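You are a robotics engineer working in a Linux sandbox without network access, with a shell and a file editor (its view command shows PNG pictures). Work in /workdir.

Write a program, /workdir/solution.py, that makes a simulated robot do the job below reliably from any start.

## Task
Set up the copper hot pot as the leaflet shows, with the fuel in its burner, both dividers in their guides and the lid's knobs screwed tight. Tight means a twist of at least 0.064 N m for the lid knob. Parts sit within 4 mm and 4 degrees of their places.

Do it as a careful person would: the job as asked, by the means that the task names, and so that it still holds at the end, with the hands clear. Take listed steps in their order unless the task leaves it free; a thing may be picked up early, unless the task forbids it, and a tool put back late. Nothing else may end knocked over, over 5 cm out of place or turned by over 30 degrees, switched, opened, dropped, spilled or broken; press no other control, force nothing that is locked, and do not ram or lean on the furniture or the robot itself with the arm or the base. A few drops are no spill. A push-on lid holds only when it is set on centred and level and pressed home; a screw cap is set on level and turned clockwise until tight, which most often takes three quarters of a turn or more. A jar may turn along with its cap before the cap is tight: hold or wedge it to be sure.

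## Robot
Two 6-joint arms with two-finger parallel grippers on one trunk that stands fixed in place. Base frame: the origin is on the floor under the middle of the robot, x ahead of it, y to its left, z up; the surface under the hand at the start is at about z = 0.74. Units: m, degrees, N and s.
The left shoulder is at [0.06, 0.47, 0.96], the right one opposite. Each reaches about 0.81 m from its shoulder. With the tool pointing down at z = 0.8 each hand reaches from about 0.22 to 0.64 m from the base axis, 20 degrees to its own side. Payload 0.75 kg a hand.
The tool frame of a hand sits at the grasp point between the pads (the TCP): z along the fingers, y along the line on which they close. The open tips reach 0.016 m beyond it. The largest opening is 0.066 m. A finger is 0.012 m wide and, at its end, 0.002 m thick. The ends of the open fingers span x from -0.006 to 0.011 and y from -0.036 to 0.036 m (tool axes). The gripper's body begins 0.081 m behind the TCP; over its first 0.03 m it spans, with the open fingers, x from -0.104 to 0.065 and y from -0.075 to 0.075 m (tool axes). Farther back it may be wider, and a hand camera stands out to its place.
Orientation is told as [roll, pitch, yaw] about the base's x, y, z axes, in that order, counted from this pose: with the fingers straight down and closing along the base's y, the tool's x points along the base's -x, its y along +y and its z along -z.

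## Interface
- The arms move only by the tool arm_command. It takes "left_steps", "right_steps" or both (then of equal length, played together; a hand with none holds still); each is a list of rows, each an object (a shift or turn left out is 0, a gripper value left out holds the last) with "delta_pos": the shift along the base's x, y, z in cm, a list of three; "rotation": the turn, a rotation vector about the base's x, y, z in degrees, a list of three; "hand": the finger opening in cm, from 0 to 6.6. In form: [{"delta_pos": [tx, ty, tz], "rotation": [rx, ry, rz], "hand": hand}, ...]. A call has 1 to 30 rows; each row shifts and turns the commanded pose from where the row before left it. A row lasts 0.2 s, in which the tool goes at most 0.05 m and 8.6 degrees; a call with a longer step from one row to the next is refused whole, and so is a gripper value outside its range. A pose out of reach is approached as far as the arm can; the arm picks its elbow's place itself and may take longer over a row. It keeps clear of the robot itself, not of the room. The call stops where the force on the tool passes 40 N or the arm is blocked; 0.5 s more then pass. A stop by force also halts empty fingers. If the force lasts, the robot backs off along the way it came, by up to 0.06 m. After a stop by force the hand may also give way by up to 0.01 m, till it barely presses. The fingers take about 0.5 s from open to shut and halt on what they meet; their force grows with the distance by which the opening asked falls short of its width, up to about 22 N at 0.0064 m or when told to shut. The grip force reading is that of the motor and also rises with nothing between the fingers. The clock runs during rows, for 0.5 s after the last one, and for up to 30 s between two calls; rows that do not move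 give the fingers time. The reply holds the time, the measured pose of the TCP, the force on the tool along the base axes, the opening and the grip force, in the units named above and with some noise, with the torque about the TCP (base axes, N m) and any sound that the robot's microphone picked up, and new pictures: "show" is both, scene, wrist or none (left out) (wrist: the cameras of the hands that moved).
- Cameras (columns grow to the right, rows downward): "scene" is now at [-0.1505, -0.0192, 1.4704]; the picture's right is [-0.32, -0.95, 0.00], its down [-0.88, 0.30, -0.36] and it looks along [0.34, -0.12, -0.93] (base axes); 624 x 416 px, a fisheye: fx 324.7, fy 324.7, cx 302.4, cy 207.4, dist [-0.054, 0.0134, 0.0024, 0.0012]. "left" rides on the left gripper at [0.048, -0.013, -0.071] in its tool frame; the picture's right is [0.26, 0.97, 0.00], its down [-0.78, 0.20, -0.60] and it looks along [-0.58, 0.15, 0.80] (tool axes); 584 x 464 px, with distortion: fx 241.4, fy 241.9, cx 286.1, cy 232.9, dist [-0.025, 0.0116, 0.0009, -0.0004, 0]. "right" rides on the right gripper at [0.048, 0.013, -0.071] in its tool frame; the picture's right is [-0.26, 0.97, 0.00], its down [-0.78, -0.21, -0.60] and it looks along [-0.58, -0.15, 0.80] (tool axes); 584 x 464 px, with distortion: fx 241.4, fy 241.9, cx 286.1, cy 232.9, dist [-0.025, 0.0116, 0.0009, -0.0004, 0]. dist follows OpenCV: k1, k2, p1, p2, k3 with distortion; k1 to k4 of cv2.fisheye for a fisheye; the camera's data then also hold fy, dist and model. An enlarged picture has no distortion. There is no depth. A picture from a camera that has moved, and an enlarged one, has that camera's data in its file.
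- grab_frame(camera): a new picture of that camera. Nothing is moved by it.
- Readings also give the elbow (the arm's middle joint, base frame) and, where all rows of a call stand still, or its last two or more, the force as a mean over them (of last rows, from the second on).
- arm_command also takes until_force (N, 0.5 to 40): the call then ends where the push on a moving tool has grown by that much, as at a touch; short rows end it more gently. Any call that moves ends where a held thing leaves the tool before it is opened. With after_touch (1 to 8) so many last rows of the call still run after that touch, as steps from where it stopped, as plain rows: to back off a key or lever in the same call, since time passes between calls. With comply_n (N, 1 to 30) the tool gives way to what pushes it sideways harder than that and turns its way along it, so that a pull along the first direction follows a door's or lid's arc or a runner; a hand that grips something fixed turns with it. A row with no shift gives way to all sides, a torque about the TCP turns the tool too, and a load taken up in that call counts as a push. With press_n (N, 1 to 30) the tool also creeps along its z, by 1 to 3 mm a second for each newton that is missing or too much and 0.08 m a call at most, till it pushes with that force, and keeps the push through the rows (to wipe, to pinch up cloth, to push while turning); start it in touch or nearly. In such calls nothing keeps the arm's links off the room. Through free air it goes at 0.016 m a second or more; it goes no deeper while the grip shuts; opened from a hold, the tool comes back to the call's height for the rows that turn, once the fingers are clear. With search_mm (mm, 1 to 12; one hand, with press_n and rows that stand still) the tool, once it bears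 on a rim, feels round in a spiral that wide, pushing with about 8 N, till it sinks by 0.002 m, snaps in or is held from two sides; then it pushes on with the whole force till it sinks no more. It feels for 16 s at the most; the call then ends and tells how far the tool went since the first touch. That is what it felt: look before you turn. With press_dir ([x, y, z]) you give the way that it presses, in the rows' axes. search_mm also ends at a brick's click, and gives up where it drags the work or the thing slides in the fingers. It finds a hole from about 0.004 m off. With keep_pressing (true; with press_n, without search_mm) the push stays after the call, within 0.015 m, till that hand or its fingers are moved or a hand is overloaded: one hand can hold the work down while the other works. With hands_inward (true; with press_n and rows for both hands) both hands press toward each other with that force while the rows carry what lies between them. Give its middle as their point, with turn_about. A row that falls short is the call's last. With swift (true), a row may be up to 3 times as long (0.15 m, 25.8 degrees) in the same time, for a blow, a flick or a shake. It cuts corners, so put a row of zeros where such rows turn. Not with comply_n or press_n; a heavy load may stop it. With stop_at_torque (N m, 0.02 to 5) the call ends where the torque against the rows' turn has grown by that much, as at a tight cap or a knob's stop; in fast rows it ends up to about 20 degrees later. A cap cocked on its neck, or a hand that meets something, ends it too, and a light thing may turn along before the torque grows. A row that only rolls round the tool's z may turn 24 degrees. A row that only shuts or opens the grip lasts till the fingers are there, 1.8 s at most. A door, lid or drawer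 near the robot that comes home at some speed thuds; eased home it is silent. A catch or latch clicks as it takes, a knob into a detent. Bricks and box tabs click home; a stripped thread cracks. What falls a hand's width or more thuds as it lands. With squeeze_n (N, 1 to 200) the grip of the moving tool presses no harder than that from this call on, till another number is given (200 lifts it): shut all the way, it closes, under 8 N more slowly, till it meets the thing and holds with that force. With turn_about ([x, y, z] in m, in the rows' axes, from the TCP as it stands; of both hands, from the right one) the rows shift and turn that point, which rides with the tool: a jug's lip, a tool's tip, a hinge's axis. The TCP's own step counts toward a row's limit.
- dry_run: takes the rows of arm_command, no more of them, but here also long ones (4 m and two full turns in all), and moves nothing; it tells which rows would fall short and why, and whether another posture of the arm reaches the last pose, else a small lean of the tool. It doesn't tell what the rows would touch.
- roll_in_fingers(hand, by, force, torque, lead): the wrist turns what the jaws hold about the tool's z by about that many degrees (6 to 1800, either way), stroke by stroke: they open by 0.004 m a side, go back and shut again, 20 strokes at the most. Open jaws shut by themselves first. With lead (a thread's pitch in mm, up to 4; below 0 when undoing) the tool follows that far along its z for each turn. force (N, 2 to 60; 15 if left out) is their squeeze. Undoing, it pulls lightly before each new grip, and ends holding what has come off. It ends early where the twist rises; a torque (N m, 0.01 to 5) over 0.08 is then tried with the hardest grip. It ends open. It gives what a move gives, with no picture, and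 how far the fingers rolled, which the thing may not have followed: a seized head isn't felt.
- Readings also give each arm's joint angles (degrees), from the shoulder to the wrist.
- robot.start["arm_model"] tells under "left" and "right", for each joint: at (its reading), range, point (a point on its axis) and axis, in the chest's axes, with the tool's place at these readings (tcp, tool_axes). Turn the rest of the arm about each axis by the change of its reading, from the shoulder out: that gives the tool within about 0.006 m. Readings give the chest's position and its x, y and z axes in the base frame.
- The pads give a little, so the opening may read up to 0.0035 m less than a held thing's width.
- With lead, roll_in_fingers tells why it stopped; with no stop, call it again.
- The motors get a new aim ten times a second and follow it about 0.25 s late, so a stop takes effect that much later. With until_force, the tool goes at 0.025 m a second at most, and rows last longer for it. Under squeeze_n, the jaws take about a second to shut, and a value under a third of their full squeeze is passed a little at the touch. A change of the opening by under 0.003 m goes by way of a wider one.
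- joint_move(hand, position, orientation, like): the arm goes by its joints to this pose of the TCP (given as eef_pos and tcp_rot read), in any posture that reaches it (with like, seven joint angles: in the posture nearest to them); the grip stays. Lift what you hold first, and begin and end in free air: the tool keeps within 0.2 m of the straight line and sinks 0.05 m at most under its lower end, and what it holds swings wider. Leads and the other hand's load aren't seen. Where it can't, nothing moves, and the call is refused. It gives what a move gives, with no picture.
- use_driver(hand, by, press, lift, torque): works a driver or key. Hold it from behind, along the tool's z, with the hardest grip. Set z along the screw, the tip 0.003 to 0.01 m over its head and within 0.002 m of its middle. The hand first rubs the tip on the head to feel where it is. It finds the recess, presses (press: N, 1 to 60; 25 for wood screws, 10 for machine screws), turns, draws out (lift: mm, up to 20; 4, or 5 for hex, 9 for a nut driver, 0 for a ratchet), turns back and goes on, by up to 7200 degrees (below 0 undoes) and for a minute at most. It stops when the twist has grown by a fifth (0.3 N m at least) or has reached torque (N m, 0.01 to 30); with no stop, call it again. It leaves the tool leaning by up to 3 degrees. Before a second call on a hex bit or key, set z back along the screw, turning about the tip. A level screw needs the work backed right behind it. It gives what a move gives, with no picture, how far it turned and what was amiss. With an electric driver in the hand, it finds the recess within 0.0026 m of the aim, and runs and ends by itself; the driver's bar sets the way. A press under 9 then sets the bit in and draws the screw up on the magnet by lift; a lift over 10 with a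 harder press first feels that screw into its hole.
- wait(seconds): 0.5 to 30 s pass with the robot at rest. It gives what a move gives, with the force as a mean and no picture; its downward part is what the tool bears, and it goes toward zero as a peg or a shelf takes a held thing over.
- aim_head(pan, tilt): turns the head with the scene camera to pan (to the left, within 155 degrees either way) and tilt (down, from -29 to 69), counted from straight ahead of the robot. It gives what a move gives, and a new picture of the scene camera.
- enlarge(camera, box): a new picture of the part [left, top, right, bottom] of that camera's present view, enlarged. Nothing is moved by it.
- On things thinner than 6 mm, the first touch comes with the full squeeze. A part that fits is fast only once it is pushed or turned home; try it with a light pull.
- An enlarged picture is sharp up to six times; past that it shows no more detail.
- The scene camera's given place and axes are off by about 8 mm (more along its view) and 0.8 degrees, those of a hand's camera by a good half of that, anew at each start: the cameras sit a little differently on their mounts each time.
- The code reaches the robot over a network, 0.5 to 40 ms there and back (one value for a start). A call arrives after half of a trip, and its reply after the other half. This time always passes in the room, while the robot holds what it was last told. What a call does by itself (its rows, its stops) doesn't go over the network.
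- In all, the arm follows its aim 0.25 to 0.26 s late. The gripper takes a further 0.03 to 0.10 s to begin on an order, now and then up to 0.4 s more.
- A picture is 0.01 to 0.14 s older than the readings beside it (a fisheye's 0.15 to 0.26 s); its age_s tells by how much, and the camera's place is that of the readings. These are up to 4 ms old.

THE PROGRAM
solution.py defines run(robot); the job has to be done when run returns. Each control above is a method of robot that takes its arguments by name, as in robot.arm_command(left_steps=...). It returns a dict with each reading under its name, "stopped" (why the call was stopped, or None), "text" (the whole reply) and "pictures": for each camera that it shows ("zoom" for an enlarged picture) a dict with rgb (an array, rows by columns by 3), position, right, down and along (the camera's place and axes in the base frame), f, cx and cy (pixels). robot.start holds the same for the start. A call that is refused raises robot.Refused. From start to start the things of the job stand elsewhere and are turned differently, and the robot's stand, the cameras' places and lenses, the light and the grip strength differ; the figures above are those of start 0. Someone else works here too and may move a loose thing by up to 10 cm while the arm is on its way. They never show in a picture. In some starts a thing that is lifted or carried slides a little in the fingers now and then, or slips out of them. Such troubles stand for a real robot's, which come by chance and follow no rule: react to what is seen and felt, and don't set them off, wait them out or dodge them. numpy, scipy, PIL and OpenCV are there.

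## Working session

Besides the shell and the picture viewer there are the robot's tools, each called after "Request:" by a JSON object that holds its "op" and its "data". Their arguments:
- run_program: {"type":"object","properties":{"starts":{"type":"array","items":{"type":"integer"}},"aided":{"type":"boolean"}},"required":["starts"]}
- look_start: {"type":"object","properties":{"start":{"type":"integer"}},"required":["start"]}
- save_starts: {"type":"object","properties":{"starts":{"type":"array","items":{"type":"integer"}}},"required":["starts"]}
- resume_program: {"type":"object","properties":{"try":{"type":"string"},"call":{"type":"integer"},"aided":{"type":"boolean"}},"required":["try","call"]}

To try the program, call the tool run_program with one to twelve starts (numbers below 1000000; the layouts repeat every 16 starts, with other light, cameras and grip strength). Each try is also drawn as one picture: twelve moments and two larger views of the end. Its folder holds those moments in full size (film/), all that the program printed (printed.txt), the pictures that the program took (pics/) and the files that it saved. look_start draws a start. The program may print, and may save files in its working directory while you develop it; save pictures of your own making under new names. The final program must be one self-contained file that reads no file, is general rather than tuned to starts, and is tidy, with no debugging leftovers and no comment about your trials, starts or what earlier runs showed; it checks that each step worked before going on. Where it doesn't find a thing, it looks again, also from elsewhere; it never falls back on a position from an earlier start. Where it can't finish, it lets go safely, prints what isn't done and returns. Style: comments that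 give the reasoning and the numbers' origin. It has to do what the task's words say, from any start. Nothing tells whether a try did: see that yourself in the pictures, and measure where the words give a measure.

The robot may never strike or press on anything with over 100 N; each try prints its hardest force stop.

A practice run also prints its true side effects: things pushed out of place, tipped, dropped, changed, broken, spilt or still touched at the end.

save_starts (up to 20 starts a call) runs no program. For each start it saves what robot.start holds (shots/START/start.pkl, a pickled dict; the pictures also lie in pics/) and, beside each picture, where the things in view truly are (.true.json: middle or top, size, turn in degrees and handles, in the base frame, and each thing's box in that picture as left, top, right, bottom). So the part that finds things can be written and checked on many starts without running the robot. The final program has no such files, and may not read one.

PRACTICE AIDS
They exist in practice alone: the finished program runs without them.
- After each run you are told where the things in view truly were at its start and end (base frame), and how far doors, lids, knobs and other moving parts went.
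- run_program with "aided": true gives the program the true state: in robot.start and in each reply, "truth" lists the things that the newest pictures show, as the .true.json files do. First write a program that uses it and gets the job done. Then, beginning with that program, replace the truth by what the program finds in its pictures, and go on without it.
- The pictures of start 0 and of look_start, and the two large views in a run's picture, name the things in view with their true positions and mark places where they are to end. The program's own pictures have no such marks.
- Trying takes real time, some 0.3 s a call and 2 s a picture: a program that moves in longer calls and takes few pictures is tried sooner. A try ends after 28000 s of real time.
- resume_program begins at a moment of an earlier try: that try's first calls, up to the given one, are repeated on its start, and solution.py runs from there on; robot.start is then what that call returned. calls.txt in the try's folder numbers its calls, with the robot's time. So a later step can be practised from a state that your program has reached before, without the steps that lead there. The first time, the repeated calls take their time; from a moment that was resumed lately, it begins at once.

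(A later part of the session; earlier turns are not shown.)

View /workdir/pics/m.png

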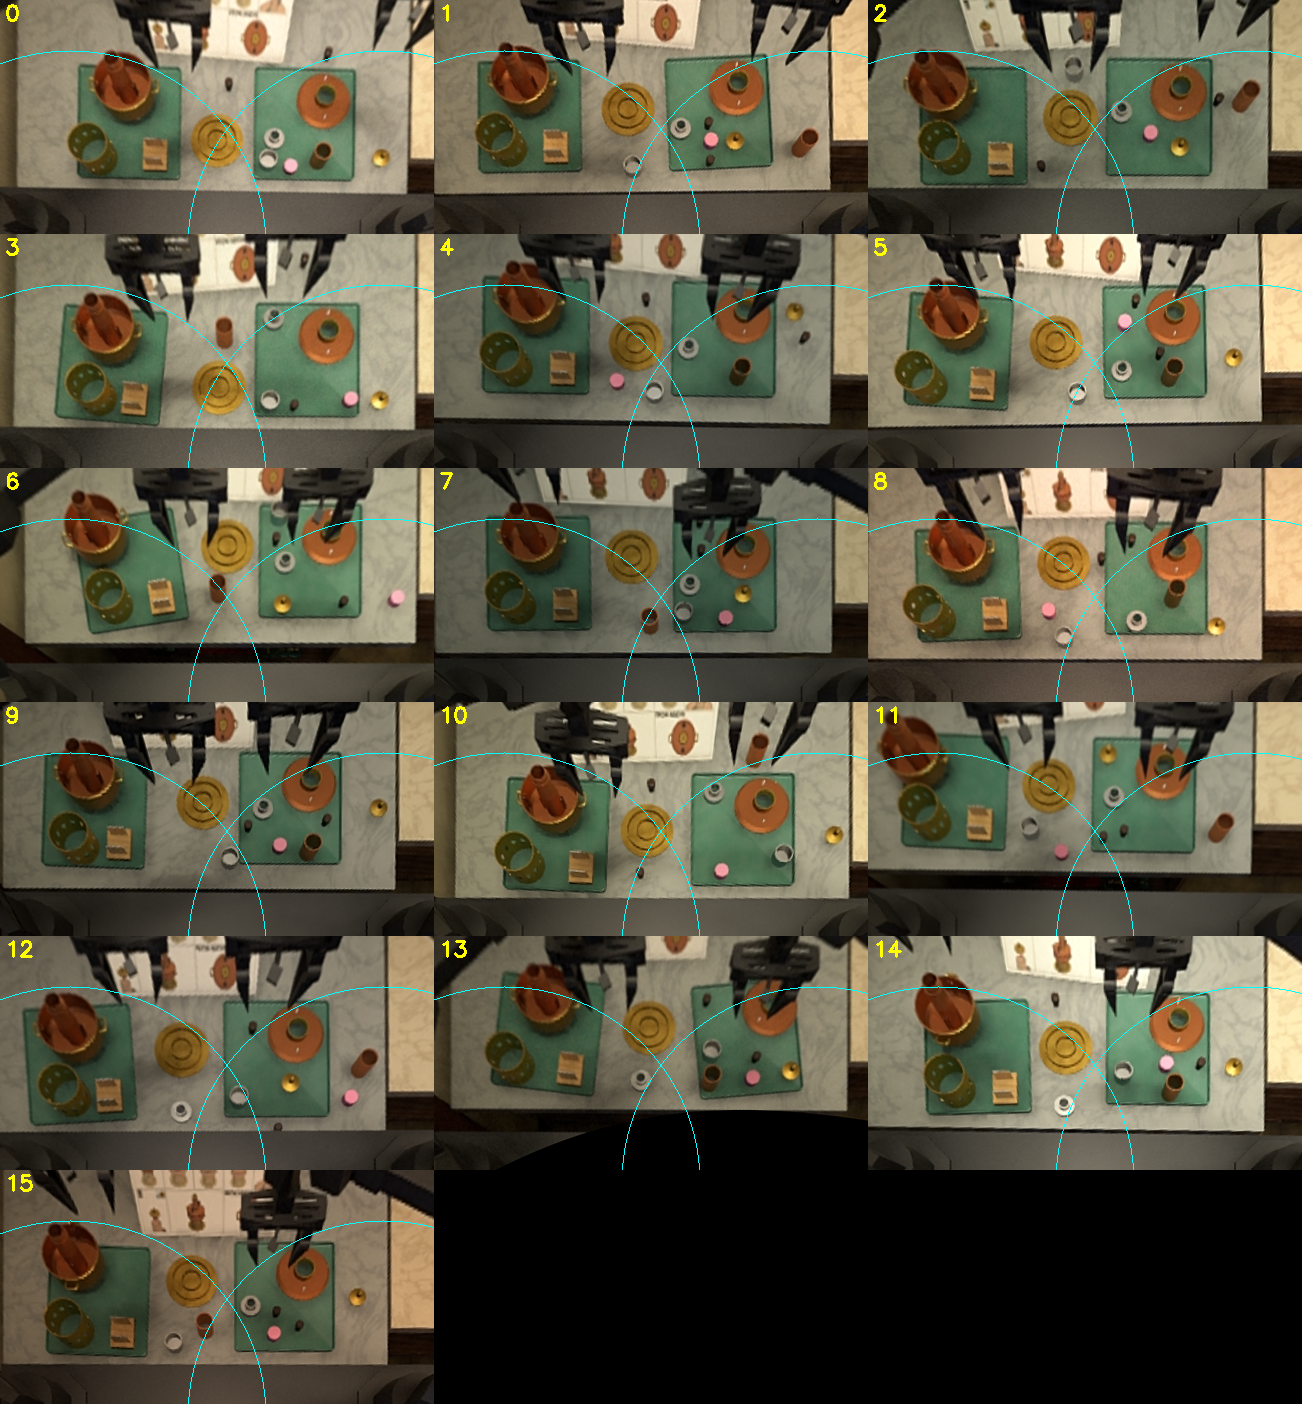

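```bash
cd /workdir; mkdir -p dev; cat > dev/x0.py <<'E'
"""first exploration helpers"""
import numpy as np, pickle
from scipy.spatial.transform import Rotation as Rot
SH={'left':np.array([0.06,0.47,0.96]),'right':np.array([0.06,-0.47,0.96])}
L1,L2,L3=0.30594,0.3,0.1997
R0=np.diag([-1.,1,-1])
def Rz(a): c,s=np.cos(a),np.sin(a); return np.array([[c,-s,0],[s,c,0],[0,0,1]])
def Ry(a): c,s=np.cos(a),np.sin(a); return np.array([[c,0,s],[0,1,0],[-s,0,c]])
def Rx(a): c,s=np.cos(a),np.sin(a); return np.array([[1,0,0],[0,c,-s],[0,s,c]])
def pose(R,p): T=np.eye(4); T[:3,:3]=R; T[:3,3]=p; return T
def fk(h,q):
    A=Rz(q[0]); B=A@Ry(q[1]); C=B@Ry(q[2]); R=C@Rz(q[3])@Ry(q[4])@Rz(q[5])
    return pose(R,SH[h]+L1*B[:,2]+L2*C[:,2]+L3*R[:,2])
def ik(h,T):
    w=T[:3,3]-L3*T[:3,2]-SH[h]; d=np.linalg.norm(w)
    c=(d*d-L1*L1-L2*L2)/(2*L1*L2)
    if c>1: return None
    q0=np.arctan2(w[1],w[0]); q2=np.arccos(c)
    q1=np.arctan2(np.hypot(w[0],w[1]),w[2])-np.arctan2(L2*np.sin(q2),L1+L2*c)
    W=(Rz(q0)@Ry(q1+q2)).T@T[:3,:3]
    return np.array([q0,q1,q2,np.arctan2(W[1,2],W[0,2]),np.arccos(W[2,2]),np.arctan2(W[2,1],-W[2,0])])
def read(r,h): return pose(Rot.from_euler('xyz',r[h+'_tcp_rot'],degrees=True).as_matrix()@R0,r[h+'_eef_pos'])
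def tool(p,yaw,tilt=0): return pose(Rz(np.radians(yaw))@Ry(-np.radians(tilt))@R0,p)
def azim(h,p): return np.degrees(np.arctan2(p[1]-SH[h][1],p[0]-SH[h][0]))
class Arm:
    def __init__(s,robot,h,log):
        s.robot=robot;s.h=h;s.log=log;s.r=robot.start;s.cmd=read(s.r,h)
    def jm(s,T):
        s.r=s.robot.joint_move(hand=s.h,position=T[:3,3].tolist(),orientation=Rot.from_matrix(T[:3,:3]@R0).as_euler('xyz',degrees=True).tolist())
        s.cmd=T.copy(); s.rec('jm'); return s.r
    def rec(s,tag):
        s.log.append(dict(tag=tag,h=s.h,cmd=s.cmd.copy(),r=s.r))
    def rows(s,Ts,tag='',hand=None,**kw):
        rows=[];c=s.cmd
        for T in Ts:
            dp=T[:3,3]-c[:3,3]; rv=Rot.from_matrix(T[:3,:3]@c[:3,:3].T).as_rotvec(degrees=True)
            rows.append({'delta_pos':(dp*100).tolist(),'rotation':rv.tolist()}); c=T
            if hand is not None: rows[-1]['hand']=hand*100
        s.cmd=c.copy()
        s.r=s.robot.arm_command(**{s.h+'_steps':rows},**kw); s.rec(tag)
        if s.r['stopped']: print('STOP',s.r['stopped'])
        return s.r
    def go(s,T,step=0.03,**kw):
        dp=T[:3,3]-s.cmd[:3,3]; rv=Rot.from_matrix(T[:3,:3]@s.cmd[:3,:3].T).as_rotvec()
        n=min(29,int(max(np.linalg.norm(dp)/step,np.degrees(np.linalg.norm(rv))/7))+1)
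        return s.rows([pose(Rot.from_rotvec(rv*k/n).as_matrix()@s.cmd[:3,:3],s.cmd[:3,3]+dp*k/n) for k in list(range(1,n+1))+[n]],**kw)
E
cat > solution.py <<'E'
import sys,time; sys.path.insert(0,'/workdir/dev')
from x0 import *
def run(robot):
    log=[]; t0=time.time()
    a=Arm(robot,'right',log)
    T=tool([0.44,-0.10,0.88],44)
    a.jm(T); print(a.r['text'])
    q=ik('right',T)
    for j,st in enumerate([0.15,0.25,0.25,0.4,0.4,0.4]):
        for k in list(range(1,7))+list(range(5,-7,-1))+list(range(-5,4)):
            qq=q.copy(); qq[j]+=np.radians(st*k)
            a.rows([fk('right',qq)],tag=f'j{j}',show='wrist')
        q=qq
        print(j,time.time()-t0)
    pickle.dump(log,open('log.pkl','wb'))
E
```

```text
(no output)
```

Request:
{"op": "run_program", "data": {"starts": [0,17]}}

```text
start 0: the program ran to its end; ended at 124 s after 163 calls; force stops 0; side effects: none; picture: runs/005_start0/film.png
truly, at the start (base frame, m): hot pot base middle [0.374, 0.026, 0.747], turned -11.0 degrees; burner cup middle [0.306, -0.128, 0.759], turned -90.0 degrees; fuel tablet middle [0.292, -0.196, 0.755], turned -70.0 degrees; flame ring middle [0.378, -0.147, 0.756], turned -2.0 degrees; pot stand middle [0.316, 0.381, 0.778], turned -1.0 degrees; copper pot middle [0.493, 0.29, 0.804], turned -90.0 degrees; broth divider middle [0.292, 0.211, 0.765], turned -90.0 degrees; broth divider middle [0.348, 0.211, 0.765], turned -90.0 degrees; copper lid middle [0.494, -0.295, 0.76], turned -90.0 degrees; chimney pipe middle [0.316, -0.282, 0.77], turned -90.0 degrees; chimney cap middle [0.33, -0.477, 0.754], turned 174.0 degrees; lid knob middle [0.536, -0.008, 0.753], turned -102.0 degrees; lid knob middle [0.633, -0.305, 0.753], turned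 144.0 degrees; burner tray middle [0.426, -0.24, 0.746], turned -90.0 degrees; pot tray middle [0.421, 0.291, 0.748], turned -90.0 degrees; hot pot leaflet middle [0.721, 0.031, 0.873], turned -94.0 degrees
truly, at the end (base frame, m): hot pot base middle [0.374, 0.026, 0.747], turned -11.0 degrees; burner cup middle [0.306, -0.128, 0.759], turned -90.0 degrees; fuel tablet middle [0.292, -0.196, 0.755], turned -70.0 degrees; flame ring middle [0.378, -0.147, 0.756], turned -2.0 degrees; pot stand middle [0.316, 0.381, 0.778], turned -1.0 degrees; copper pot middle [0.493, 0.29, 0.804], turned -90.0 degrees; broth divider middle [0.292, 0.211, 0.765], turned -90.0 degrees; broth divider middle [0.348, 0.211, 0.765], turned -90.0 degrees; copper lid middle [0.494, -0.295, 0.76], turned -90.0 degrees; chimney pipe middle [0.316, -0.282, 0.77], turned -90.0 degrees; chimney cap middle [0.33, -0.477, 0.754], turned 174.0 degrees; lid knob middle [0.536, -0.008, 0.753], turned -102.0 degrees; lid knob middle [0.633, -0.305, 0.753], turned 144.0 degrees; burner tray middle [0.426, -0.24, 0.746], turned -90.0 degrees; hot pot leaflet middle [0.721, 0.031, 0.873], turned -94.0 degrees; pot tray middle [0.421, 0.291, 0.748], turned -90.0 degrees
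t: 1.4
left_eef_pos: [0.3409, 0.0967, 1.0083]
left_tcp_rot: [0.7, 0.4, 0.0]
left_contact_force: [-1.7, 3.0, -2.3]
left_torque: [-0.25, -0.16, 0.04]
left_opening: 0.0659
left_gripper_force: 0.1
left_joint angles: [53.1, 22.6, 0.0, 68.5, -0.1, 89.8, 53.0]
left_elbow: [0.162, 0.334, 1.214]
right_eef_pos: [0.4373, -0.1044, 0.8728]
right_tcp_rot: [0.0, 1.2, 43.7]
right_contact_force: [-14.3, -12.5, -0.2]
right_torque: [-0.14, 0.05, -0.02]
right_opening: 0.0659
right_gripper_force: 0.0
right_joint angles: [44.1, 40.4, 0.0, 64.6, 0.0, 76.3, 0.3]
right_elbow: [0.232, -0.3029, 1.1499]
chest position: [0.0, 0.0, 0.9601]
chest axes: [[1.0, 0.0, 0.0], [0.0, 1.0, 0.0], [0.0, 0.0, 1.0]]
head pan, tilt: [-18.8, 68.8]
0 24.591296911239624
1 48.768235206604004
2 76.32362031936646
3 103.14226007461548
4 128.09342002868652
5 154.22168946266174

start 17: the program ran to its end; ended at 124 s after 163 calls; force stops 0; side effects: none; picture: runs/005_start17/film.png
truly, at the start (base frame, m): hot pot base middle [0.484, 0.093, 0.747], turned 174.0 degrees; burner cup middle [0.301, 0.078, 0.754], turned 52.0 degrees; fuel tablet middle [0.375, -0.152, 0.755], turned -88.0 degrees; flame ring middle [0.417, -0.064, 0.756], turned 4.0 degrees; pot stand middle [0.367, 0.452, 0.778], turned -90.0 degrees; copper pot middle [0.534, 0.388, 0.804], turned -90.0 degrees; broth divider middle [0.335, 0.307, 0.765], turned -90.0 degrees; broth divider middle [0.391, 0.308, 0.765], turned -90.0 degrees; copper lid middle [0.537, -0.231, 0.76], turned -88.0 degrees; chimney pipe middle [0.359, -0.423, 0.765], turned 52.0 degrees; chimney cap middle [0.378, -0.225, 0.759], turned 180.0 degrees; lid knob middle [0.426, -0.145, 0.758], turned -171.0 degrees; lid knob middle [0.314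, -0.148, 0.758], turned 33.0 degrees; burner tray middle [0.467, -0.178, 0.746], turned -88.0 degrees
truly, at the end (base frame, m): hot pot base middle [0.484, 0.093, 0.747], turned 174.0 degrees; burner cup middle [0.301, 0.078, 0.754], turned 52.0 degrees; fuel tablet middle [0.375, -0.152, 0.755], turned -88.0 degrees; flame ring middle [0.417, -0.064, 0.756], turned 4.0 degrees; pot stand middle [0.367, 0.452, 0.778], turned -90.0 degrees; copper pot middle [0.534, 0.388, 0.804], turned -90.0 degrees; broth divider middle [0.335, 0.307, 0.765], turned -90.0 degrees; broth divider middle [0.391, 0.308, 0.765], turned -90.0 degrees; copper lid middle [0.537, -0.231, 0.76], turned -88.0 degrees; chimney pipe middle [0.359, -0.423, 0.765], turned 52.0 degrees; chimney cap middle [0.378, -0.225, 0.759], turned 180.0 degrees; lid knob middle [0.426, -0.145, 0.758], turned -171.0 degrees; lid knob middle [0.314, -0.148, 0.758], turned 33.0 degrees; burner tray middle [0.467, -0.178, 0.746], turned -88.0 degrees; hot pot leaflet middle [0.78, 0.091, 0.873], turned -96.0 degrees
t: 1.4
left_eef_pos: [0.28, 0.0776, 1.0739]
left_tcp_rot: [0.7, 0.3, 0.0]
left_contact_force: [-2.9, 4.7, -3.6]
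left_torque: [-0.22, -0.15, 0.05]
left_opening: 0.0661
left_gripper_force: 0.1
left_joint angles: [60.7, 19.6, 0.0, 60.5, 0.0, 100.6, 60.6]
left_elbow: [0.1369, 0.3332, 1.2229]
right_eef_pos: [0.4347, -0.1021, 0.8738]
right_tcp_rot: [0.0, 1.3, 43.8]
right_contact_force: [-11.6, -10.6, 0.2]
right_torque: [-0.12, 0.24, -0.05]
right_opening: 0.0661
right_gripper_force: 0.1
right_joint angles: [44.4, 40.4, 0.0, 64.5, 0.0, 76.5, 0.6]
right_elbow: [0.2309, -0.3022, 1.1501]
chest position: [-0.0001, -0.0001, 0.9599]
chest axes: [[1.0, 0.0, 0.0], [0.0, 1.0, 0.0], [0.0, 0.0, 1.0]]
head pan, tilt: [0.9, 45.1]
0 24.29364252090454
1 48.50959300994873
2 74.84524726867676
3 100.95745015144348
4 125.36290574073792
5 150.58377695083618
```

```bash
cd /workdir; ls -la runs/*/log.pkl; df -h . | tail -1
```

```text
-rw-r--r-- 1 agent agent 132102469 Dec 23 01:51 runs/005_start0/log.pkl
-rw-r--r-- 1 agent agent 132103416 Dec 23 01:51 runs/005_start17/log.pkl
/dev/vda        252G  1.8G   80G   3% /
```

```bash
cd /workdir; python3 -c "import matplotlib" ; python3 -c "import mujoco"; python3 -c "import numba"; which gcc g++; cat > dev/plot.py <<'E'
import numpy as np,cv2
COL=[(200,0,0),(0,140,0),(0,0,220),(200,120,0),(150,0,150),(0,150,150),(90,90,90),(0,0,0)]
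def plot(series,title='',w=400,h=300,dots=True,lines=True):
    im=np.full((h,w,3),255,'u1')
    X=np.concatenate([np.asarray(s[0],float) for s in series]);Y=np.concatenate([np.asarray(s[1],float) for s in series])
    x0,x1,y0,y1=np.nanmin(X),np.nanmax(X)+1e-9,np.nanmin(Y),np.nanmax(Y)+1e-9
    f=lambda x,y:(int(40+(x-x0)/(x1-x0)*(w-50)),int(h-20-(y-y0)/(y1-y0)*(h-40)))
    def ticks(a,b):
        st=10**np.floor(np.log10((b-a)/2.5)); 
        if (b-a)/st>12: st*=5
        elif (b-a)/st>7: st*=2
        return np.arange(np.ceil(a/st),np.floor(b/st)+1)*st
    for t in ticks(x0,x1): cv2.line(im,f(t,y0),f(t,y1),(225,225,225)); cv2.putText(im,'%g'%round(t,6),(f(t,y0)[0]-8,h-6),0,0.35,(0,0,0))
    for t in ticks(y0,y1): cv2.line(im,f(x0,t),f(x1,t),(225,225,225)); cv2.putText(im,'%g'%round(t,6),(2,f(x0,t)[1]+3),0,0.35,(0,0,0))
    for k,(x,y) in enumerate(series):
        P=[f(a,b) for a,b in zip(x,y) if np.isfinite(b)]
        if lines: cv2.polylines(im,[np.array(P)],False,COL[k%8],1,cv2.LINE_AA)
        if dots:
            for p in P: cv2.circle(im,p,2,COL[k%8],-1)
    cv2.putText(im,title,(45,13),0,0.45,(0,0,0))
    return im
def grid(ims,cols,out):
    from PIL import Image
    h=max(i.shape[0] for i in ims);w=max(i.shape[1] for i in ims)
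    M=np.zeros(((len(ims)+cols-1)//cols*h,cols*w,3),'u1')
    for k,i in enumerate(ims): M[k//cols*h:k//cols*h+i.shape[0],k%cols*w:k%cols*w+i.shape[1]]=i
    Image.fromarray(M).save(out)
E
cat > dev/an1.py <<'E'
import sys; sys.path.insert(0,'/workdir/dev')
from x0 import *; from plot import *
from scipy.optimize import least_squares
ims=[]
for run in ('005_start0','005_start17'):
    log=pickle.load(open(f'/workdir/runs/{run}/log.pkl','rb'))[1:]
    def camT(p): return pose(np.stack([p['right'],p['down'],p['along']],1),p['position'])
    M=[np.linalg.inv(read(e['r'],'right'))@camT(e['r']['pictures']['right']) for e in log]
    print('mount',np.mean([m[:3,3] for m in M],0),np.std([m[:3,3] for m in M],0), np.round(np.mean([m[:3,:3] for m in M],0),4))
    Mm=np.mean(M,0); U,_,V=np.linalg.svd(Mm[:3,:3]); Mm[:3,:3]=U@V
    for j in range(6):
        L=[e for e in log if e['tag']==f'j{j}']
        qc=np.degrees([ik('right',e['cmd']) for e in L])
        qr=np.degrees([ik('right',camT(e['r']['pictures']['right'])@np.linalg.inv(Mm)) for e in L])
        p=L[0]['r']['pictures']['right'];K=np.array([[p['f'],0,p['cx']],[0,p['fy'],p['cy']],[0,0,1]]);D=np.array(p['dist'])
        g0=cv2.cvtColor(p['rgb'],cv2.COLOR_RGB2GRAY); m=np.zeros_like(g0); m[10:140,10:-10]=255; m[10:180,10:330]=255
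        pts=cv2.goodFeaturesToTrack(g0,200,0.005,8,mask=m)
        n=cv2.undistortPoints(pts,K,D)[:,0]; T=camT(p); d=np.c_[n,np.ones(len(n))]@T[:3,:3].T; X=T[:3,3]+d*((0.748-T[2,3])/d[:,2:])
        tr=[]
        for e,q in zip(L,qr):
            g=cv2.cvtColor(e['r']['pictures']['right']['rgb'],cv2.COLOR_RGB2GRAY)
            p2,st,_=cv2.calcOpticalFlowPyrLK(g0,g,pts,None,winSize=(25,25)); n2=cv2.undistortPoints(p2,K,D)[:,0]
            def f(x):
                qq=q.copy();qq[j]=x[0];C=fk('right',np.radians(qq))@Mm;c=(X-C[:3,3])@C[:3,:3];return ((c[:,:2]/c[:,2:]-n2)*241).ravel()
            s=least_squares(f,[q[j]],loss='cauchy',f_scale=0.3);tr.append(s.x[0])
        c=qc[:,j]-qc[11,j]
        ims.append(plot([(c,c),(c,qr[:,j]-qc[11,j]),(c,np.array(tr)-qc[11,j])],f'{run} j{j} read green true blue'))
    del log
grid(ims,3,'/workdir/pics/m.png')
E
python3 dev/an1.py
```

```text
mount [ 0.04735054  0.01213382 -0.07079862] [0.0001516  0.00015167 0.00015688] [[-0.2581 -0.7745 -0.5775]
 [ 0.9661 -0.2076 -0.1534]
 [-0.0011 -0.5976  0.8018]]
mount [ 0.04732974  0.01222777 -0.07086676] [0.00014655 0.00014973 0.00011971] [[-2.562e-01 -7.755e-01 -5.770e-01]
 [ 9.666e-01 -2.053e-01 -1.533e-01]
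 [ 4.000e-04 -5.970e-01  8.022e-01]]Traceback (most recent call last):
  File "<string>", line 1, in <module>
    import matplotlib
ModuleNotFoundError: No module named 'matplotlib'
Traceback (most recent call last):
  File "<string>", line 1, in <module>
    import numba
ModuleNotFoundError: No module named 'numba'
which: no gcc in (/usr/local/sbin:/usr/local/bin:/usr/sbin:/usr/bin:/sbin:/bin)
which: no g++ in (/usr/local/sbin:/usr/local/bin:/usr/sbin:/usr/bin:/sbin:/bin)
```

View /workdir/pics/m.png

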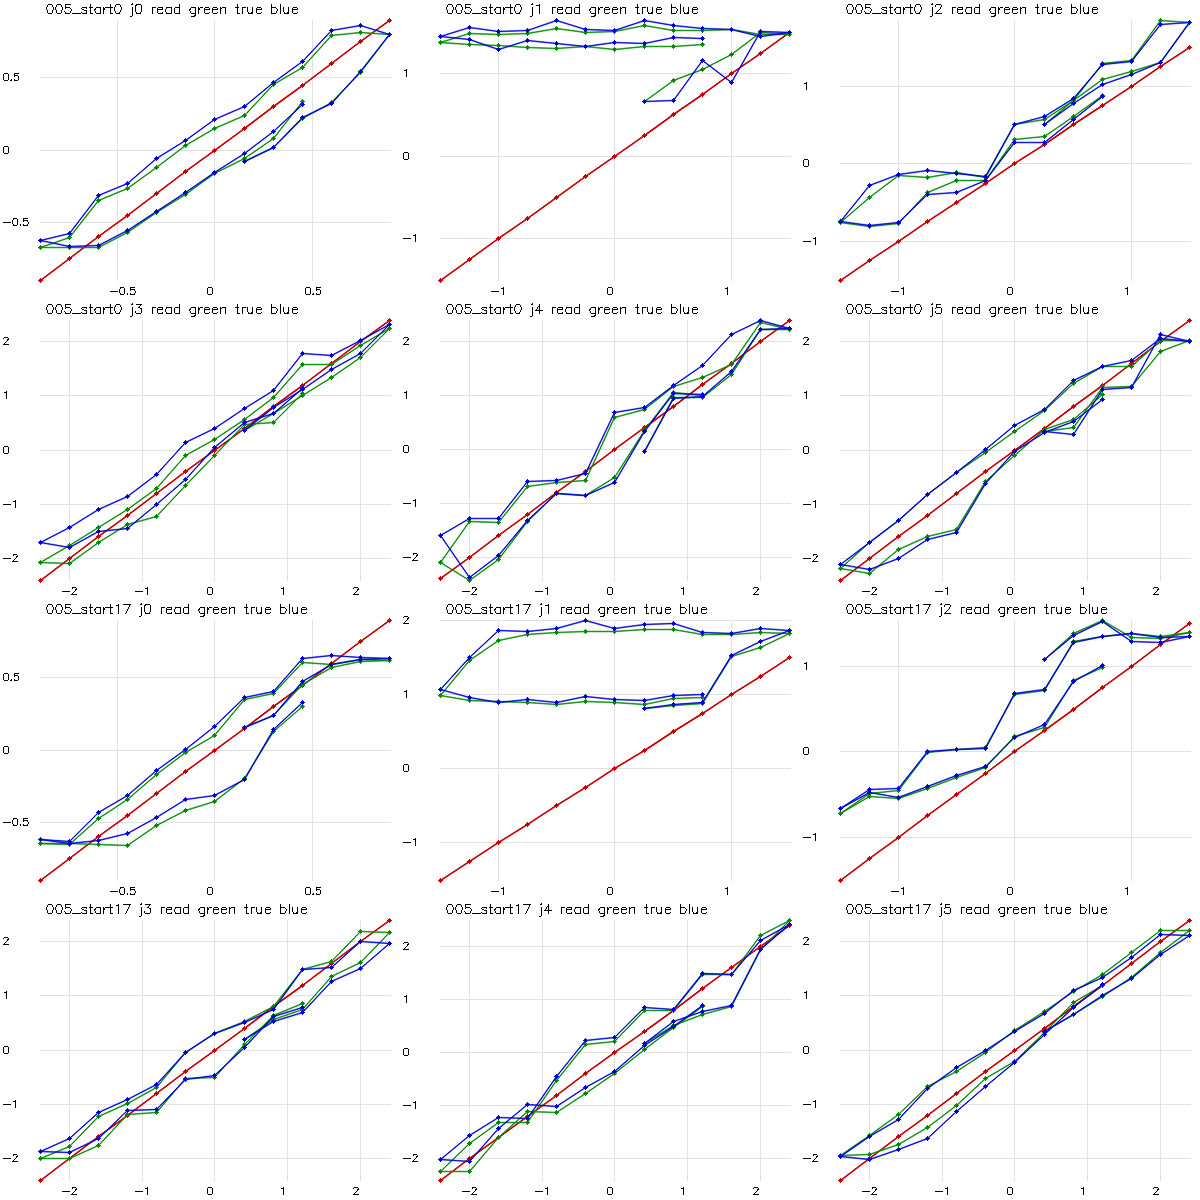

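```bash
cd /workdir; rm runs/005*/log.pkl; cat > solution.py <<'E'
import sys,time; sys.path.insert(0,'/workdir/dev')
from x0 import *
def run(robot):
    log=[]; t0=time.time()
    a=Arm(robot,'left',log)
    T=tool([0.40,0.10,0.88],-47)
    a.jm(T)
    q=ik('left',T)
    for j,st in [(0,0.03),(1,0.08),(2,0.06),(4,0.08),(3,0.08)]:
        n=20 if j!=1 else 32
        for k in list(range(1,n+1))+list(range(n-1,-n-1,-1)):
            qq=q.copy(); qq[j]+=np.radians(st*k)
            a.rows([fk('left',qq)],tag=f'j{j}')
        q=qq
    print(j,time.time()-t0)
    pickle.dump(log,open('log.pkl','wb'))
E
cat > dev/an2.py <<'E'
import sys,glob; sys.path.insert(0,'/workdir/dev')
from x0 import *; from plot import *
ims=[]
runs=sorted(glob.glob('/workdir/runs/006*/log.pkl'))
for j in (0,1,2,4,3):
  for run in runs[:3]:
        log=pickle.load(open(run,'rb'))[1:]
        L=[e for e in log if e['tag']==f'j{j}']
        qc=np.degrees([ik('left',e['cmd']) for e in L])
        qr=np.degrees([ik('left',read(e['r'],'left')) for e in L])
        c=qc[:,j]-qc[0,j]
        ims.append(plot([(c,c),(c,qr[:,j]-qc[0,j])],f'{run[14:-8]} j{j} read green',w=440,h=240))
grid(ims,3,'/workdir/pics/m.png')
E
```

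```text
(no output)
```

Request:
{"op": "run_program", "data": {"starts": [0,17,2]}}

```text
start 0: the program ran to its end; ended at 248 s after 337 calls; force stops 0; side effects: none; picture: runs/006_start0/film.png
truly, at the start (base frame, m): hot pot base middle [0.374, 0.026, 0.747], turned -11.0 degrees; burner cup middle [0.306, -0.128, 0.759], turned -90.0 degrees; fuel tablet middle [0.292, -0.196, 0.755], turned -70.0 degrees; flame ring middle [0.378, -0.147, 0.756], turned -2.0 degrees; pot stand middle [0.316, 0.381, 0.778], turned -1.0 degrees; copper pot middle [0.493, 0.29, 0.804], turned -90.0 degrees; broth divider middle [0.292, 0.211, 0.765], turned -90.0 degrees; broth divider middle [0.348, 0.211, 0.765], turned -90.0 degrees; copper lid middle [0.494, -0.295, 0.76], turned -90.0 degrees; chimney pipe middle [0.316, -0.282, 0.77], turned -90.0 degrees; chimney cap middle [0.33, -0.477, 0.754], turned 174.0 degrees; lid knob middle [0.536, -0.008, 0.753], turned -102.0 degrees; lid knob middle [0.633, -0.305, 0.753], turned 144.0 degrees; burner tray middle [0.426, -0.24, 0.746], turned -90.0 degrees; pot tray middle [0.421, 0.291, 0.748], turned -90.0 degrees; hot pot leaflet middle [0.721, 0.031, 0.873], turned -94.0 degrees
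truly, at the end (base frame, m): hot pot base middle [0.374, 0.026, 0.747], turned -11.0 degrees; burner cup middle [0.306, -0.128, 0.759], turned -90.0 degrees; fuel tablet middle [0.292, -0.196, 0.755], turned -70.0 degrees; flame ring middle [0.378, -0.147, 0.756], turned -2.0 degrees; pot stand middle [0.316, 0.381, 0.778], turned -1.0 degrees; copper pot middle [0.493, 0.29, 0.804], turned -90.0 degrees; broth divider middle [0.292, 0.211, 0.765], turned -90.0 degrees; broth divider middle [0.348, 0.211, 0.765], turned -90.0 degrees; copper lid middle [0.494, -0.295, 0.76], turned -90.0 degrees; chimney pipe middle [0.316, -0.282, 0.77], turned -90.0 degrees; chimney cap middle [0.33, -0.477, 0.754], turned 174.0 degrees; lid knob middle [0.536, -0.008, 0.753], turned -102.0 degrees; lid knob middle [0.633, -0.305, 0.753], turned 144.0 degrees; pot tray middle [0.421, 0.291, 0.748], turned -90.0 degrees; burner tray middle [0.426, -0.24, 0.746], turned -90.0 degrees; hot pot leaflet middle [0.721, 0.031, 0.873], turned -94.0 degrees
3 143.67090344429016

start 17: the program ran to its end; ended at 247 s after 337 calls; force stops 0; side effects: none; picture: runs/006_start17/film.png
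truly, at the start (base frame, m): hot pot base middle [0.484, 0.093, 0.747], turned 174.0 degrees; burner cup middle [0.301, 0.078, 0.754], turned 52.0 degrees; fuel tablet middle [0.375, -0.152, 0.755], turned -88.0 degrees; flame ring middle [0.417, -0.064, 0.756], turned 4.0 degrees; pot stand middle [0.367, 0.452, 0.778], turned -90.0 degrees; copper pot middle [0.534, 0.388, 0.804], turned -90.0 degrees; broth divider middle [0.335, 0.307, 0.765], turned -90.0 degrees; broth divider middle [0.391, 0.308, 0.765], turned -90.0 degrees; copper lid middle [0.537, -0.231, 0.76], turned -88.0 degrees; chimney pipe middle [0.359, -0.423, 0.765], turned 52.0 degrees; chimney cap middle [0.378, -0.225, 0.759], turned 180.0 degrees; lid knob middle [0.426, -0.145, 0.758], turned -171.0 degrees; lid knob middle [0.314, -0.148, 0.758], turned 33.0 degrees; burner tray middle [0.467, -0.178, 0.746], turned -88.0 degrees
truly, at the end (base frame, m): hot pot base middle [0.484, 0.093, 0.747], turned 174.0 degrees; burner cup middle [0.301, 0.078, 0.754], turned 52.0 degrees; fuel tablet middle [0.375, -0.152, 0.755], turned -88.0 degrees; flame ring middle [0.417, -0.064, 0.756], turned 4.0 degrees; pot stand middle [0.367, 0.452, 0.778], turned -90.0 degrees; copper pot middle [0.534, 0.388, 0.804], turned -90.0 degrees; broth divider middle [0.335, 0.307, 0.765], turned -90.0 degrees; broth divider middle [0.391, 0.308, 0.765], turned -90.0 degrees; copper lid middle [0.537, -0.231, 0.76], turned -88.0 degrees; chimney pipe middle [0.359, -0.423, 0.765], turned 52.0 degrees; chimney cap middle [0.378, -0.225, 0.759], turned 180.0 degrees; lid knob middle [0.426, -0.145, 0.758], turned -171.0 degrees; lid knob middle [0.314, -0.148, 0.758], turned 33.0 degrees; burner tray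 middle [0.467, -0.178, 0.746], turned -88.0 degrees; pot tray middle [0.462, 0.388, 0.748], turned -90.0 degrees; hot pot leaflet middle [0.78, 0.091, 0.873], turned -96.0 degrees
3 138.77569937705994

start 2: the program ran to its end; ended at 253 s after 337 calls; force stops 0; side effects: none; picture: runs/006_start2/film.png
truly, at the start (base frame, m): hot pot base middle [0.426, 0.068, 0.747], turned -89.0 degrees; burner cup middle [0.556, 0.057, 0.754], turned -108.0 degrees; fuel tablet middle [0.372, -0.162, 0.755], turned 127.0 degrees; flame ring middle [0.438, -0.08, 0.756], turned -176.0 degrees; pot stand middle [0.313, 0.413, 0.778], turned -94.0 degrees; copper pot middle [0.478, 0.419, 0.804], turned -91.0 degrees; broth divider middle [0.27, 0.268, 0.765], turned -90.0 degrees; broth divider middle [0.326, 0.268, 0.765], turned -90.0 degrees; copper lid middle [0.494, -0.245, 0.76], turned -90.0 degrees; chimney pipe middle [0.471, -0.431, 0.765], turned -15.0 degrees; chimney cap middle [0.338, -0.249, 0.759], turned 47.0 degrees; lid knob middle [0.28, 0.151, 0.753], turned -33.0 degrees; lid knob middle [0.472, -0.359, 0.753], turned -52.0 degrees; burner tray middle [0.426, -0.19, 0.746], turned -90.0 degrees; pot tray middle [0.398, 0.348, 0.748], turned -90.0 degrees
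truly, at the end (base frame, m): hot pot base middle [0.426, 0.068, 0.747], turned -89.0 degrees; burner cup middle [0.556, 0.057, 0.754], turned -108.0 degrees; fuel tablet middle [0.372, -0.162, 0.755], turned 127.0 degrees; flame ring middle [0.438, -0.08, 0.756], turned -176.0 degrees; pot stand middle [0.313, 0.413, 0.778], turned -94.0 degrees; copper pot middle [0.478, 0.419, 0.804], turned -91.0 degrees; broth divider middle [0.27, 0.268, 0.765], turned -90.0 degrees; broth divider middle [0.326, 0.268, 0.765], turned -90.0 degrees; copper lid middle [0.494, -0.245, 0.76], turned -90.0 degrees; chimney pipe middle [0.471, -0.431, 0.765], turned -15.0 degrees; chimney cap middle [0.338, -0.249, 0.759], turned 47.0 degrees; lid knob middle [0.28, 0.151, 0.753], turned -33.0 degrees; lid knob middle [0.472, -0.359, 0.753], turned -52.0 degrees; pot tray middle [0.398, 0.348, 0.748], turned -90.0 degrees; burner tray middle [0.426, -0.19, 0.746], turned -90.0 degrees; hot pot leaflet middle [0.721, 0.139, 0.873], turned -88.0 degrees
3 140.86631679534912
```

```bash
cd /workdir; python3 dev/an2.py
```

```text
(no output)
```

View /workdir/pics/m.png

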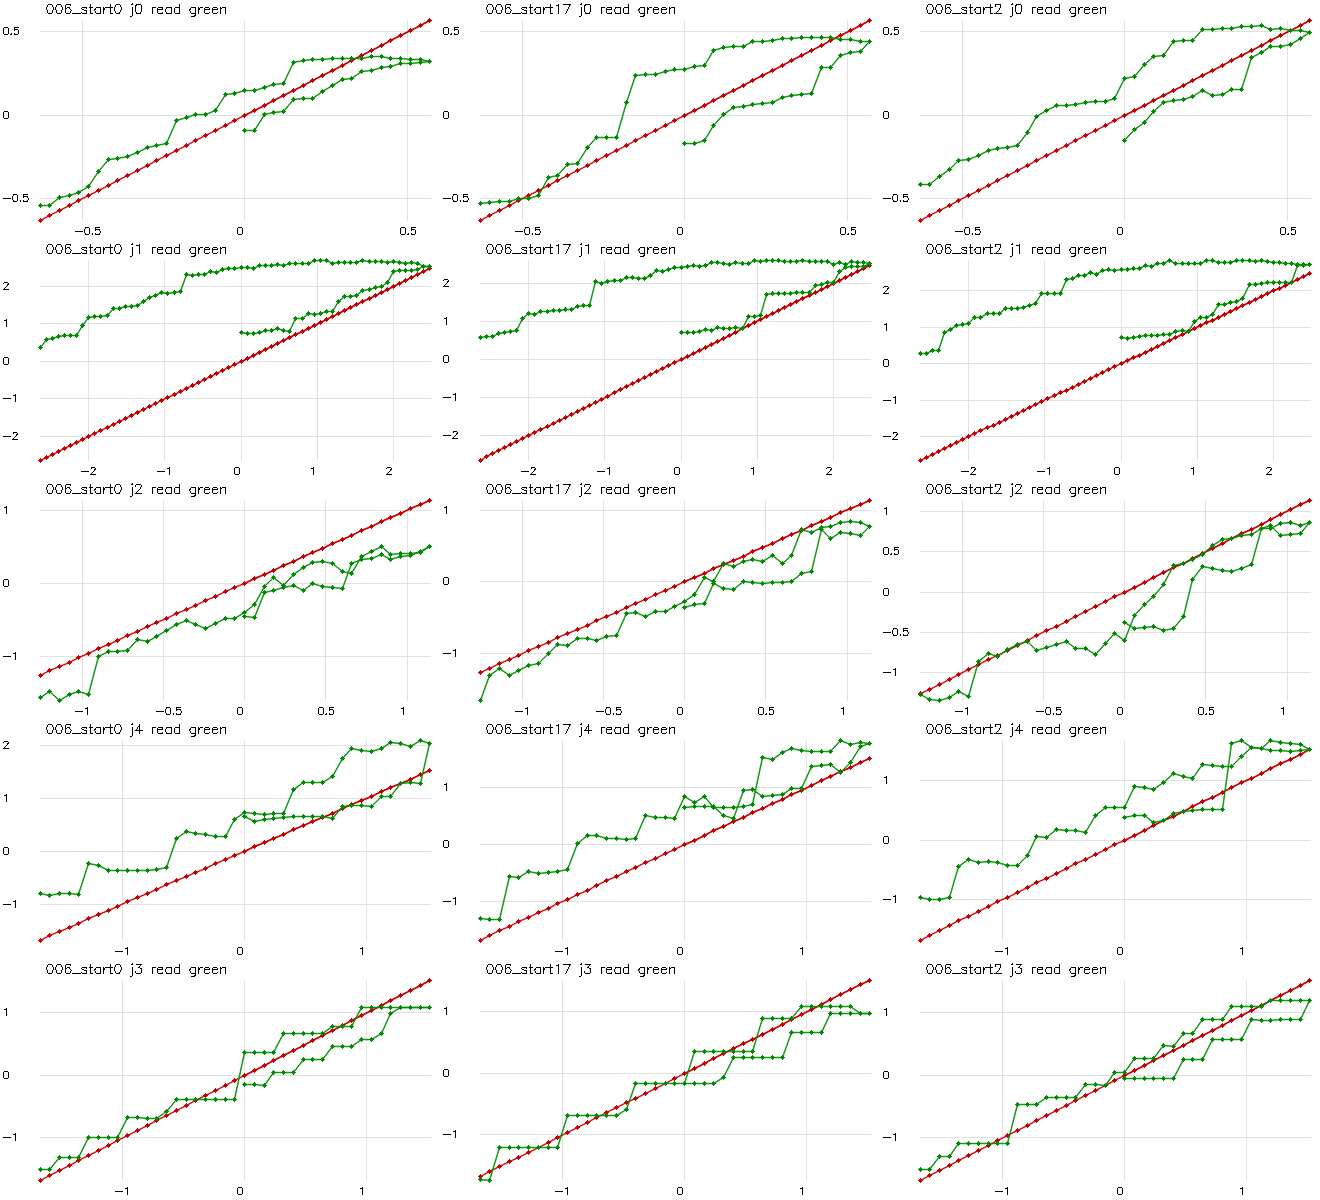

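```bash
cd /workdir
cat >> dev/x0.py <<'E'
def camT(p): return pose(np.stack([p['right'],p['down'],p['along']],1),p['position'])
def project(p,X,T=None):
    T=camT(p) if T is None else T
    c=(np.asarray(X,float)-T[:3,3])@T[:3,:3]; x=c[...,0]/c[...,2]; y=c[...,1]/c[...,2]; k=p.get('dist')
    if p.get('model')=='fisheye':
        r=np.hypot(x,y)+1e-12; t=np.arctan(r); s=t*(1+k[0]*t**2+k[1]*t**4+k[2]*t**6+k[3]*t**8)/r; x,y=x*s,y*s
    elif k is not None:
        r2=x*x+y*y; s=1+k[0]*r2+k[1]*r2**2+k[4]*r2**3
        x,y=x*s+2*k[2]*x*y+k[3]*(r2+2*x*x),y*s+k[2]*(r2+2*y*y)+2*k[3]*x*y
    return np.stack([p['cx']+p['f']*x,p['cy']+p.get('fy',p['f'])*y],-1)
E
cat > solution.py <<'E'
import sys,time; sys.path.insert(0,'/workdir/dev')
from x0 import *
def run(robot):
    log=[]; shots=[]
    truth=robot.start['truth']; truth=truth if isinstance(truth,list) else truth['things']
    A={h:Arm(robot,h,log) for h in SH}
    M={h:np.linalg.inv(read(robot.start,h))@camT(robot.start['pictures'][h]) for h in SH}
    park={'left':tool([0.30,0.56,1.02],20),'right':tool([0.30,-0.56,1.02],-20)}
    for h in SH: A[h].jm(park[h])
    p=robot.aim_head(pan=0,tilt=52)['pictures']['scene']
    p=robot.grab_frame(camera='scene')['pictures']['scene']
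    S=[p]
    things=[t for t in truth if not('tray' in t['name'] or 'leaflet' in t['name'])]
    for t in things:
        u=project(p,t['centre']); s=44
        S.append(robot.enlarge(camera='scene',box=[int(u[0]-s),int(u[1]-s),int(u[0]+s),int(u[1]+s)])['pictures']['zoom'])
    shots.append(dict(h='scene',pics=S,name='all'))
    for h in SH:
        for t in things:
            c=np.array(t['centre']); n=t['name']
            if (c[1]>0)!=(h=='left') and 'base' not in n: continue
            big=max(t['size'])>0.1
            for dyaw,tilt in ((0,-15),(-45,5),(45,5),(0,35)):
                yaw=azim(h,c)+dyaw
                T=tool([0,0,0],yaw,tilt); C=T@M[h]
                d=C[:3,:3]@np.array([0,-0.15,1]); d/=np.linalg.norm(d)
                zmin=0.92 if n=='copper pot' else 0.90 if h=='left' else 0.85
                dist=max((zmin+C[2,3]-c[2])/-d[2],0.22 if big else 0.14)
                T[:3,3]=c-d*dist-C[:3,3]
                q=ik(h,T)
                if q is None or q[2]<0.3 or q[4]<0.3 or np.hypot(*(T[:2,3]-L3*T[:2,2]-SH[h][:2]))<0.15 or T[0,3]<0.15: continue
                U=A[h].cmd.copy(); U[2,3]=max(U[2,3],0.95 if h=='left' else 0.87); A[h].go(U)
                U=T.copy(); U[2,3]=max(U[2,3],0.95 if h=='left' else 0.87); A[h].go(U)
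                A[h].go(T); robot.wait(seconds=3)
                r=A[h].rows([T],show='wrist'); p=r['pictures'][h]
                u=project(p,c); s=max(t['size'])/dist*241*0.6+22
                z=robot.enlarge(camera=h,box=[max(0,int(u[0]-s)),max(0,int(u[1]-s)),int(u[0]+s),int(u[1]+s)])
                shots.append(dict(h=h,pics=[p,z['pictures']['zoom']],name=n,read=read(r,h),cmd=T))
        U=A[h].cmd.copy(); U[2,3]=0.98; A[h].go(U); A[h].go(park[h])
        for o in (0.066,0.05,0.03,0.015,0.0,0.066):
            r=A[h].rows([park[h]]*4,hand=o,show='wrist'); shots.append(dict(h=h,pics=[r['pictures'][h]],name='fingers',opening=r[h+'_opening']))
    pickle.dump((truth,shots),open('shots.pkl','wb'))
    print(len(shots))
E
```

```text
(no output)
```

Request:
{"op": "run_program", "data": {"starts": [0,5], "aided": true}}

```text
start 0: the program ran to its end; ended at 381 s after 261 calls; force stops 0; side effects: none; picture: runs/007_start0/film.png
truly, at the start (base frame, m): hot pot base middle [0.374, 0.026, 0.747], turned -11.0 degrees; burner cup middle [0.306, -0.128, 0.759], turned -90.0 degrees; fuel tablet middle [0.292, -0.196, 0.755], turned -70.0 degrees; flame ring middle [0.378, -0.147, 0.756], turned -2.0 degrees; pot stand middle [0.316, 0.381, 0.778], turned -1.0 degrees; copper pot middle [0.493, 0.29, 0.804], turned -90.0 degrees; broth divider middle [0.292, 0.211, 0.765], turned -90.0 degrees; broth divider middle [0.348, 0.211, 0.765], turned -90.0 degrees; copper lid middle [0.494, -0.295, 0.76], turned -90.0 degrees; chimney pipe middle [0.316, -0.282, 0.77], turned -90.0 degrees; chimney cap middle [0.33, -0.477, 0.754], turned 174.0 degrees; lid knob middle [0.536, -0.008, 0.753], turned -102.0 degrees; lid knob middle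 [0.633, -0.305, 0.753], turned 144.0 degrees; burner tray middle [0.426, -0.24, 0.746], turned -90.0 degrees; pot tray middle [0.421, 0.291, 0.748], turned -90.0 degrees; hot pot leaflet middle [0.721, 0.031, 0.873], turned -94.0 degrees
truly, at the end (base frame, m): hot pot base middle [0.374, 0.026, 0.747], turned -11.0 degrees; burner cup middle [0.306, -0.128, 0.759], turned -90.0 degrees; fuel tablet middle [0.292, -0.196, 0.755], turned -70.0 degrees; flame ring middle [0.378, -0.147, 0.756], turned -2.0 degrees; pot stand middle [0.316, 0.381, 0.778], turned -1.0 degrees; copper pot middle [0.493, 0.29, 0.804], turned -90.0 degrees; broth divider middle [0.292, 0.211, 0.765], turned -90.0 degrees; broth divider middle [0.348, 0.211, 0.765], turned -90.0 degrees; copper lid middle [0.494, -0.295, 0.76], turned -90.0 degrees; chimney pipe middle [0.316, -0.282, 0.77], turned -90.0 degrees; chimney cap middle [0.33, -0.477, 0.754], turned 174.0 degrees; lid knob middle [0.536, -0.008, 0.753], turned -102.0 degrees; lid knob middle [0.633, -0.305, 0.753], turned 144.0 degrees; pot tray middle [0.421, 0.291, 0.748], turned -90.0 degrees; burner tray middle [0.426, -0.24, 0.746], turned -90.0 degrees
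51

start 5: the program ran to its end; ended at 370 s after 255 calls; force stops 0; side effects: none; picture: runs/007_start5/film.png
truly, at the start (base frame, m): hot pot base middle [0.48, 0.106, 0.747], turned -77.0 degrees; burner cup middle [0.318, 0.044, 0.754], turned -22.0 degrees; fuel tablet middle [0.526, -0.1, 0.755], turned 140.0 degrees; flame ring middle [0.386, -0.089, 0.756], turned 88.0 degrees; pot stand middle [0.353, 0.487, 0.778], turned 136.0 degrees; copper pot middle [0.527, 0.391, 0.804], turned -94.0 degrees; broth divider middle [0.321, 0.326, 0.765], turned -94.0 degrees; broth divider middle [0.377, 0.322, 0.765], turned -94.0 degrees; copper lid middle [0.544, -0.245, 0.76], turned -90.0 degrees; chimney pipe middle [0.366, -0.232, 0.77], turned -90.0 degrees; chimney cap middle [0.425, -0.426, 0.754], turned -57.0 degrees; lid knob middle [0.588, -0.133, 0.758], turned -163.0 degrees; lid knob middle [0.431, -0.201, 0.758], turned -63.0 degrees; burner tray middle [0.476, -0.19, 0.746], turned -90.0 degrees; pot tray middle [0.455, 0.397, 0.748], turned -94.0 degrees
truly, at the end (base frame, m): hot pot base middle [0.48, 0.106, 0.747], turned -77.0 degrees; burner cup middle [0.318, 0.044, 0.754], turned -22.0 degrees; fuel tablet middle [0.526, -0.1, 0.755], turned 140.0 degrees; flame ring middle [0.386, -0.089, 0.756], turned 88.0 degrees; pot stand middle [0.353, 0.487, 0.778], turned 136.0 degrees; copper pot middle [0.527, 0.391, 0.804], turned -94.0 degrees; broth divider middle [0.321, 0.326, 0.765], turned -94.0 degrees; broth divider middle [0.377, 0.322, 0.765], turned -94.0 degrees; copper lid middle [0.544, -0.245, 0.76], turned -90.0 degrees; chimney pipe middle [0.366, -0.232, 0.77], turned -90.0 degrees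; chimney cap middle [0.425, -0.426, 0.754], turned -57.0 degrees; lid knob middle [0.588, -0.133, 0.758], turned -163.0 degrees; lid knob middle [0.431, -0.201, 0.758], turned -63.0 degrees; pot tray middle [0.455, 0.397, 0.748], turned -94.0 degrees
50
```

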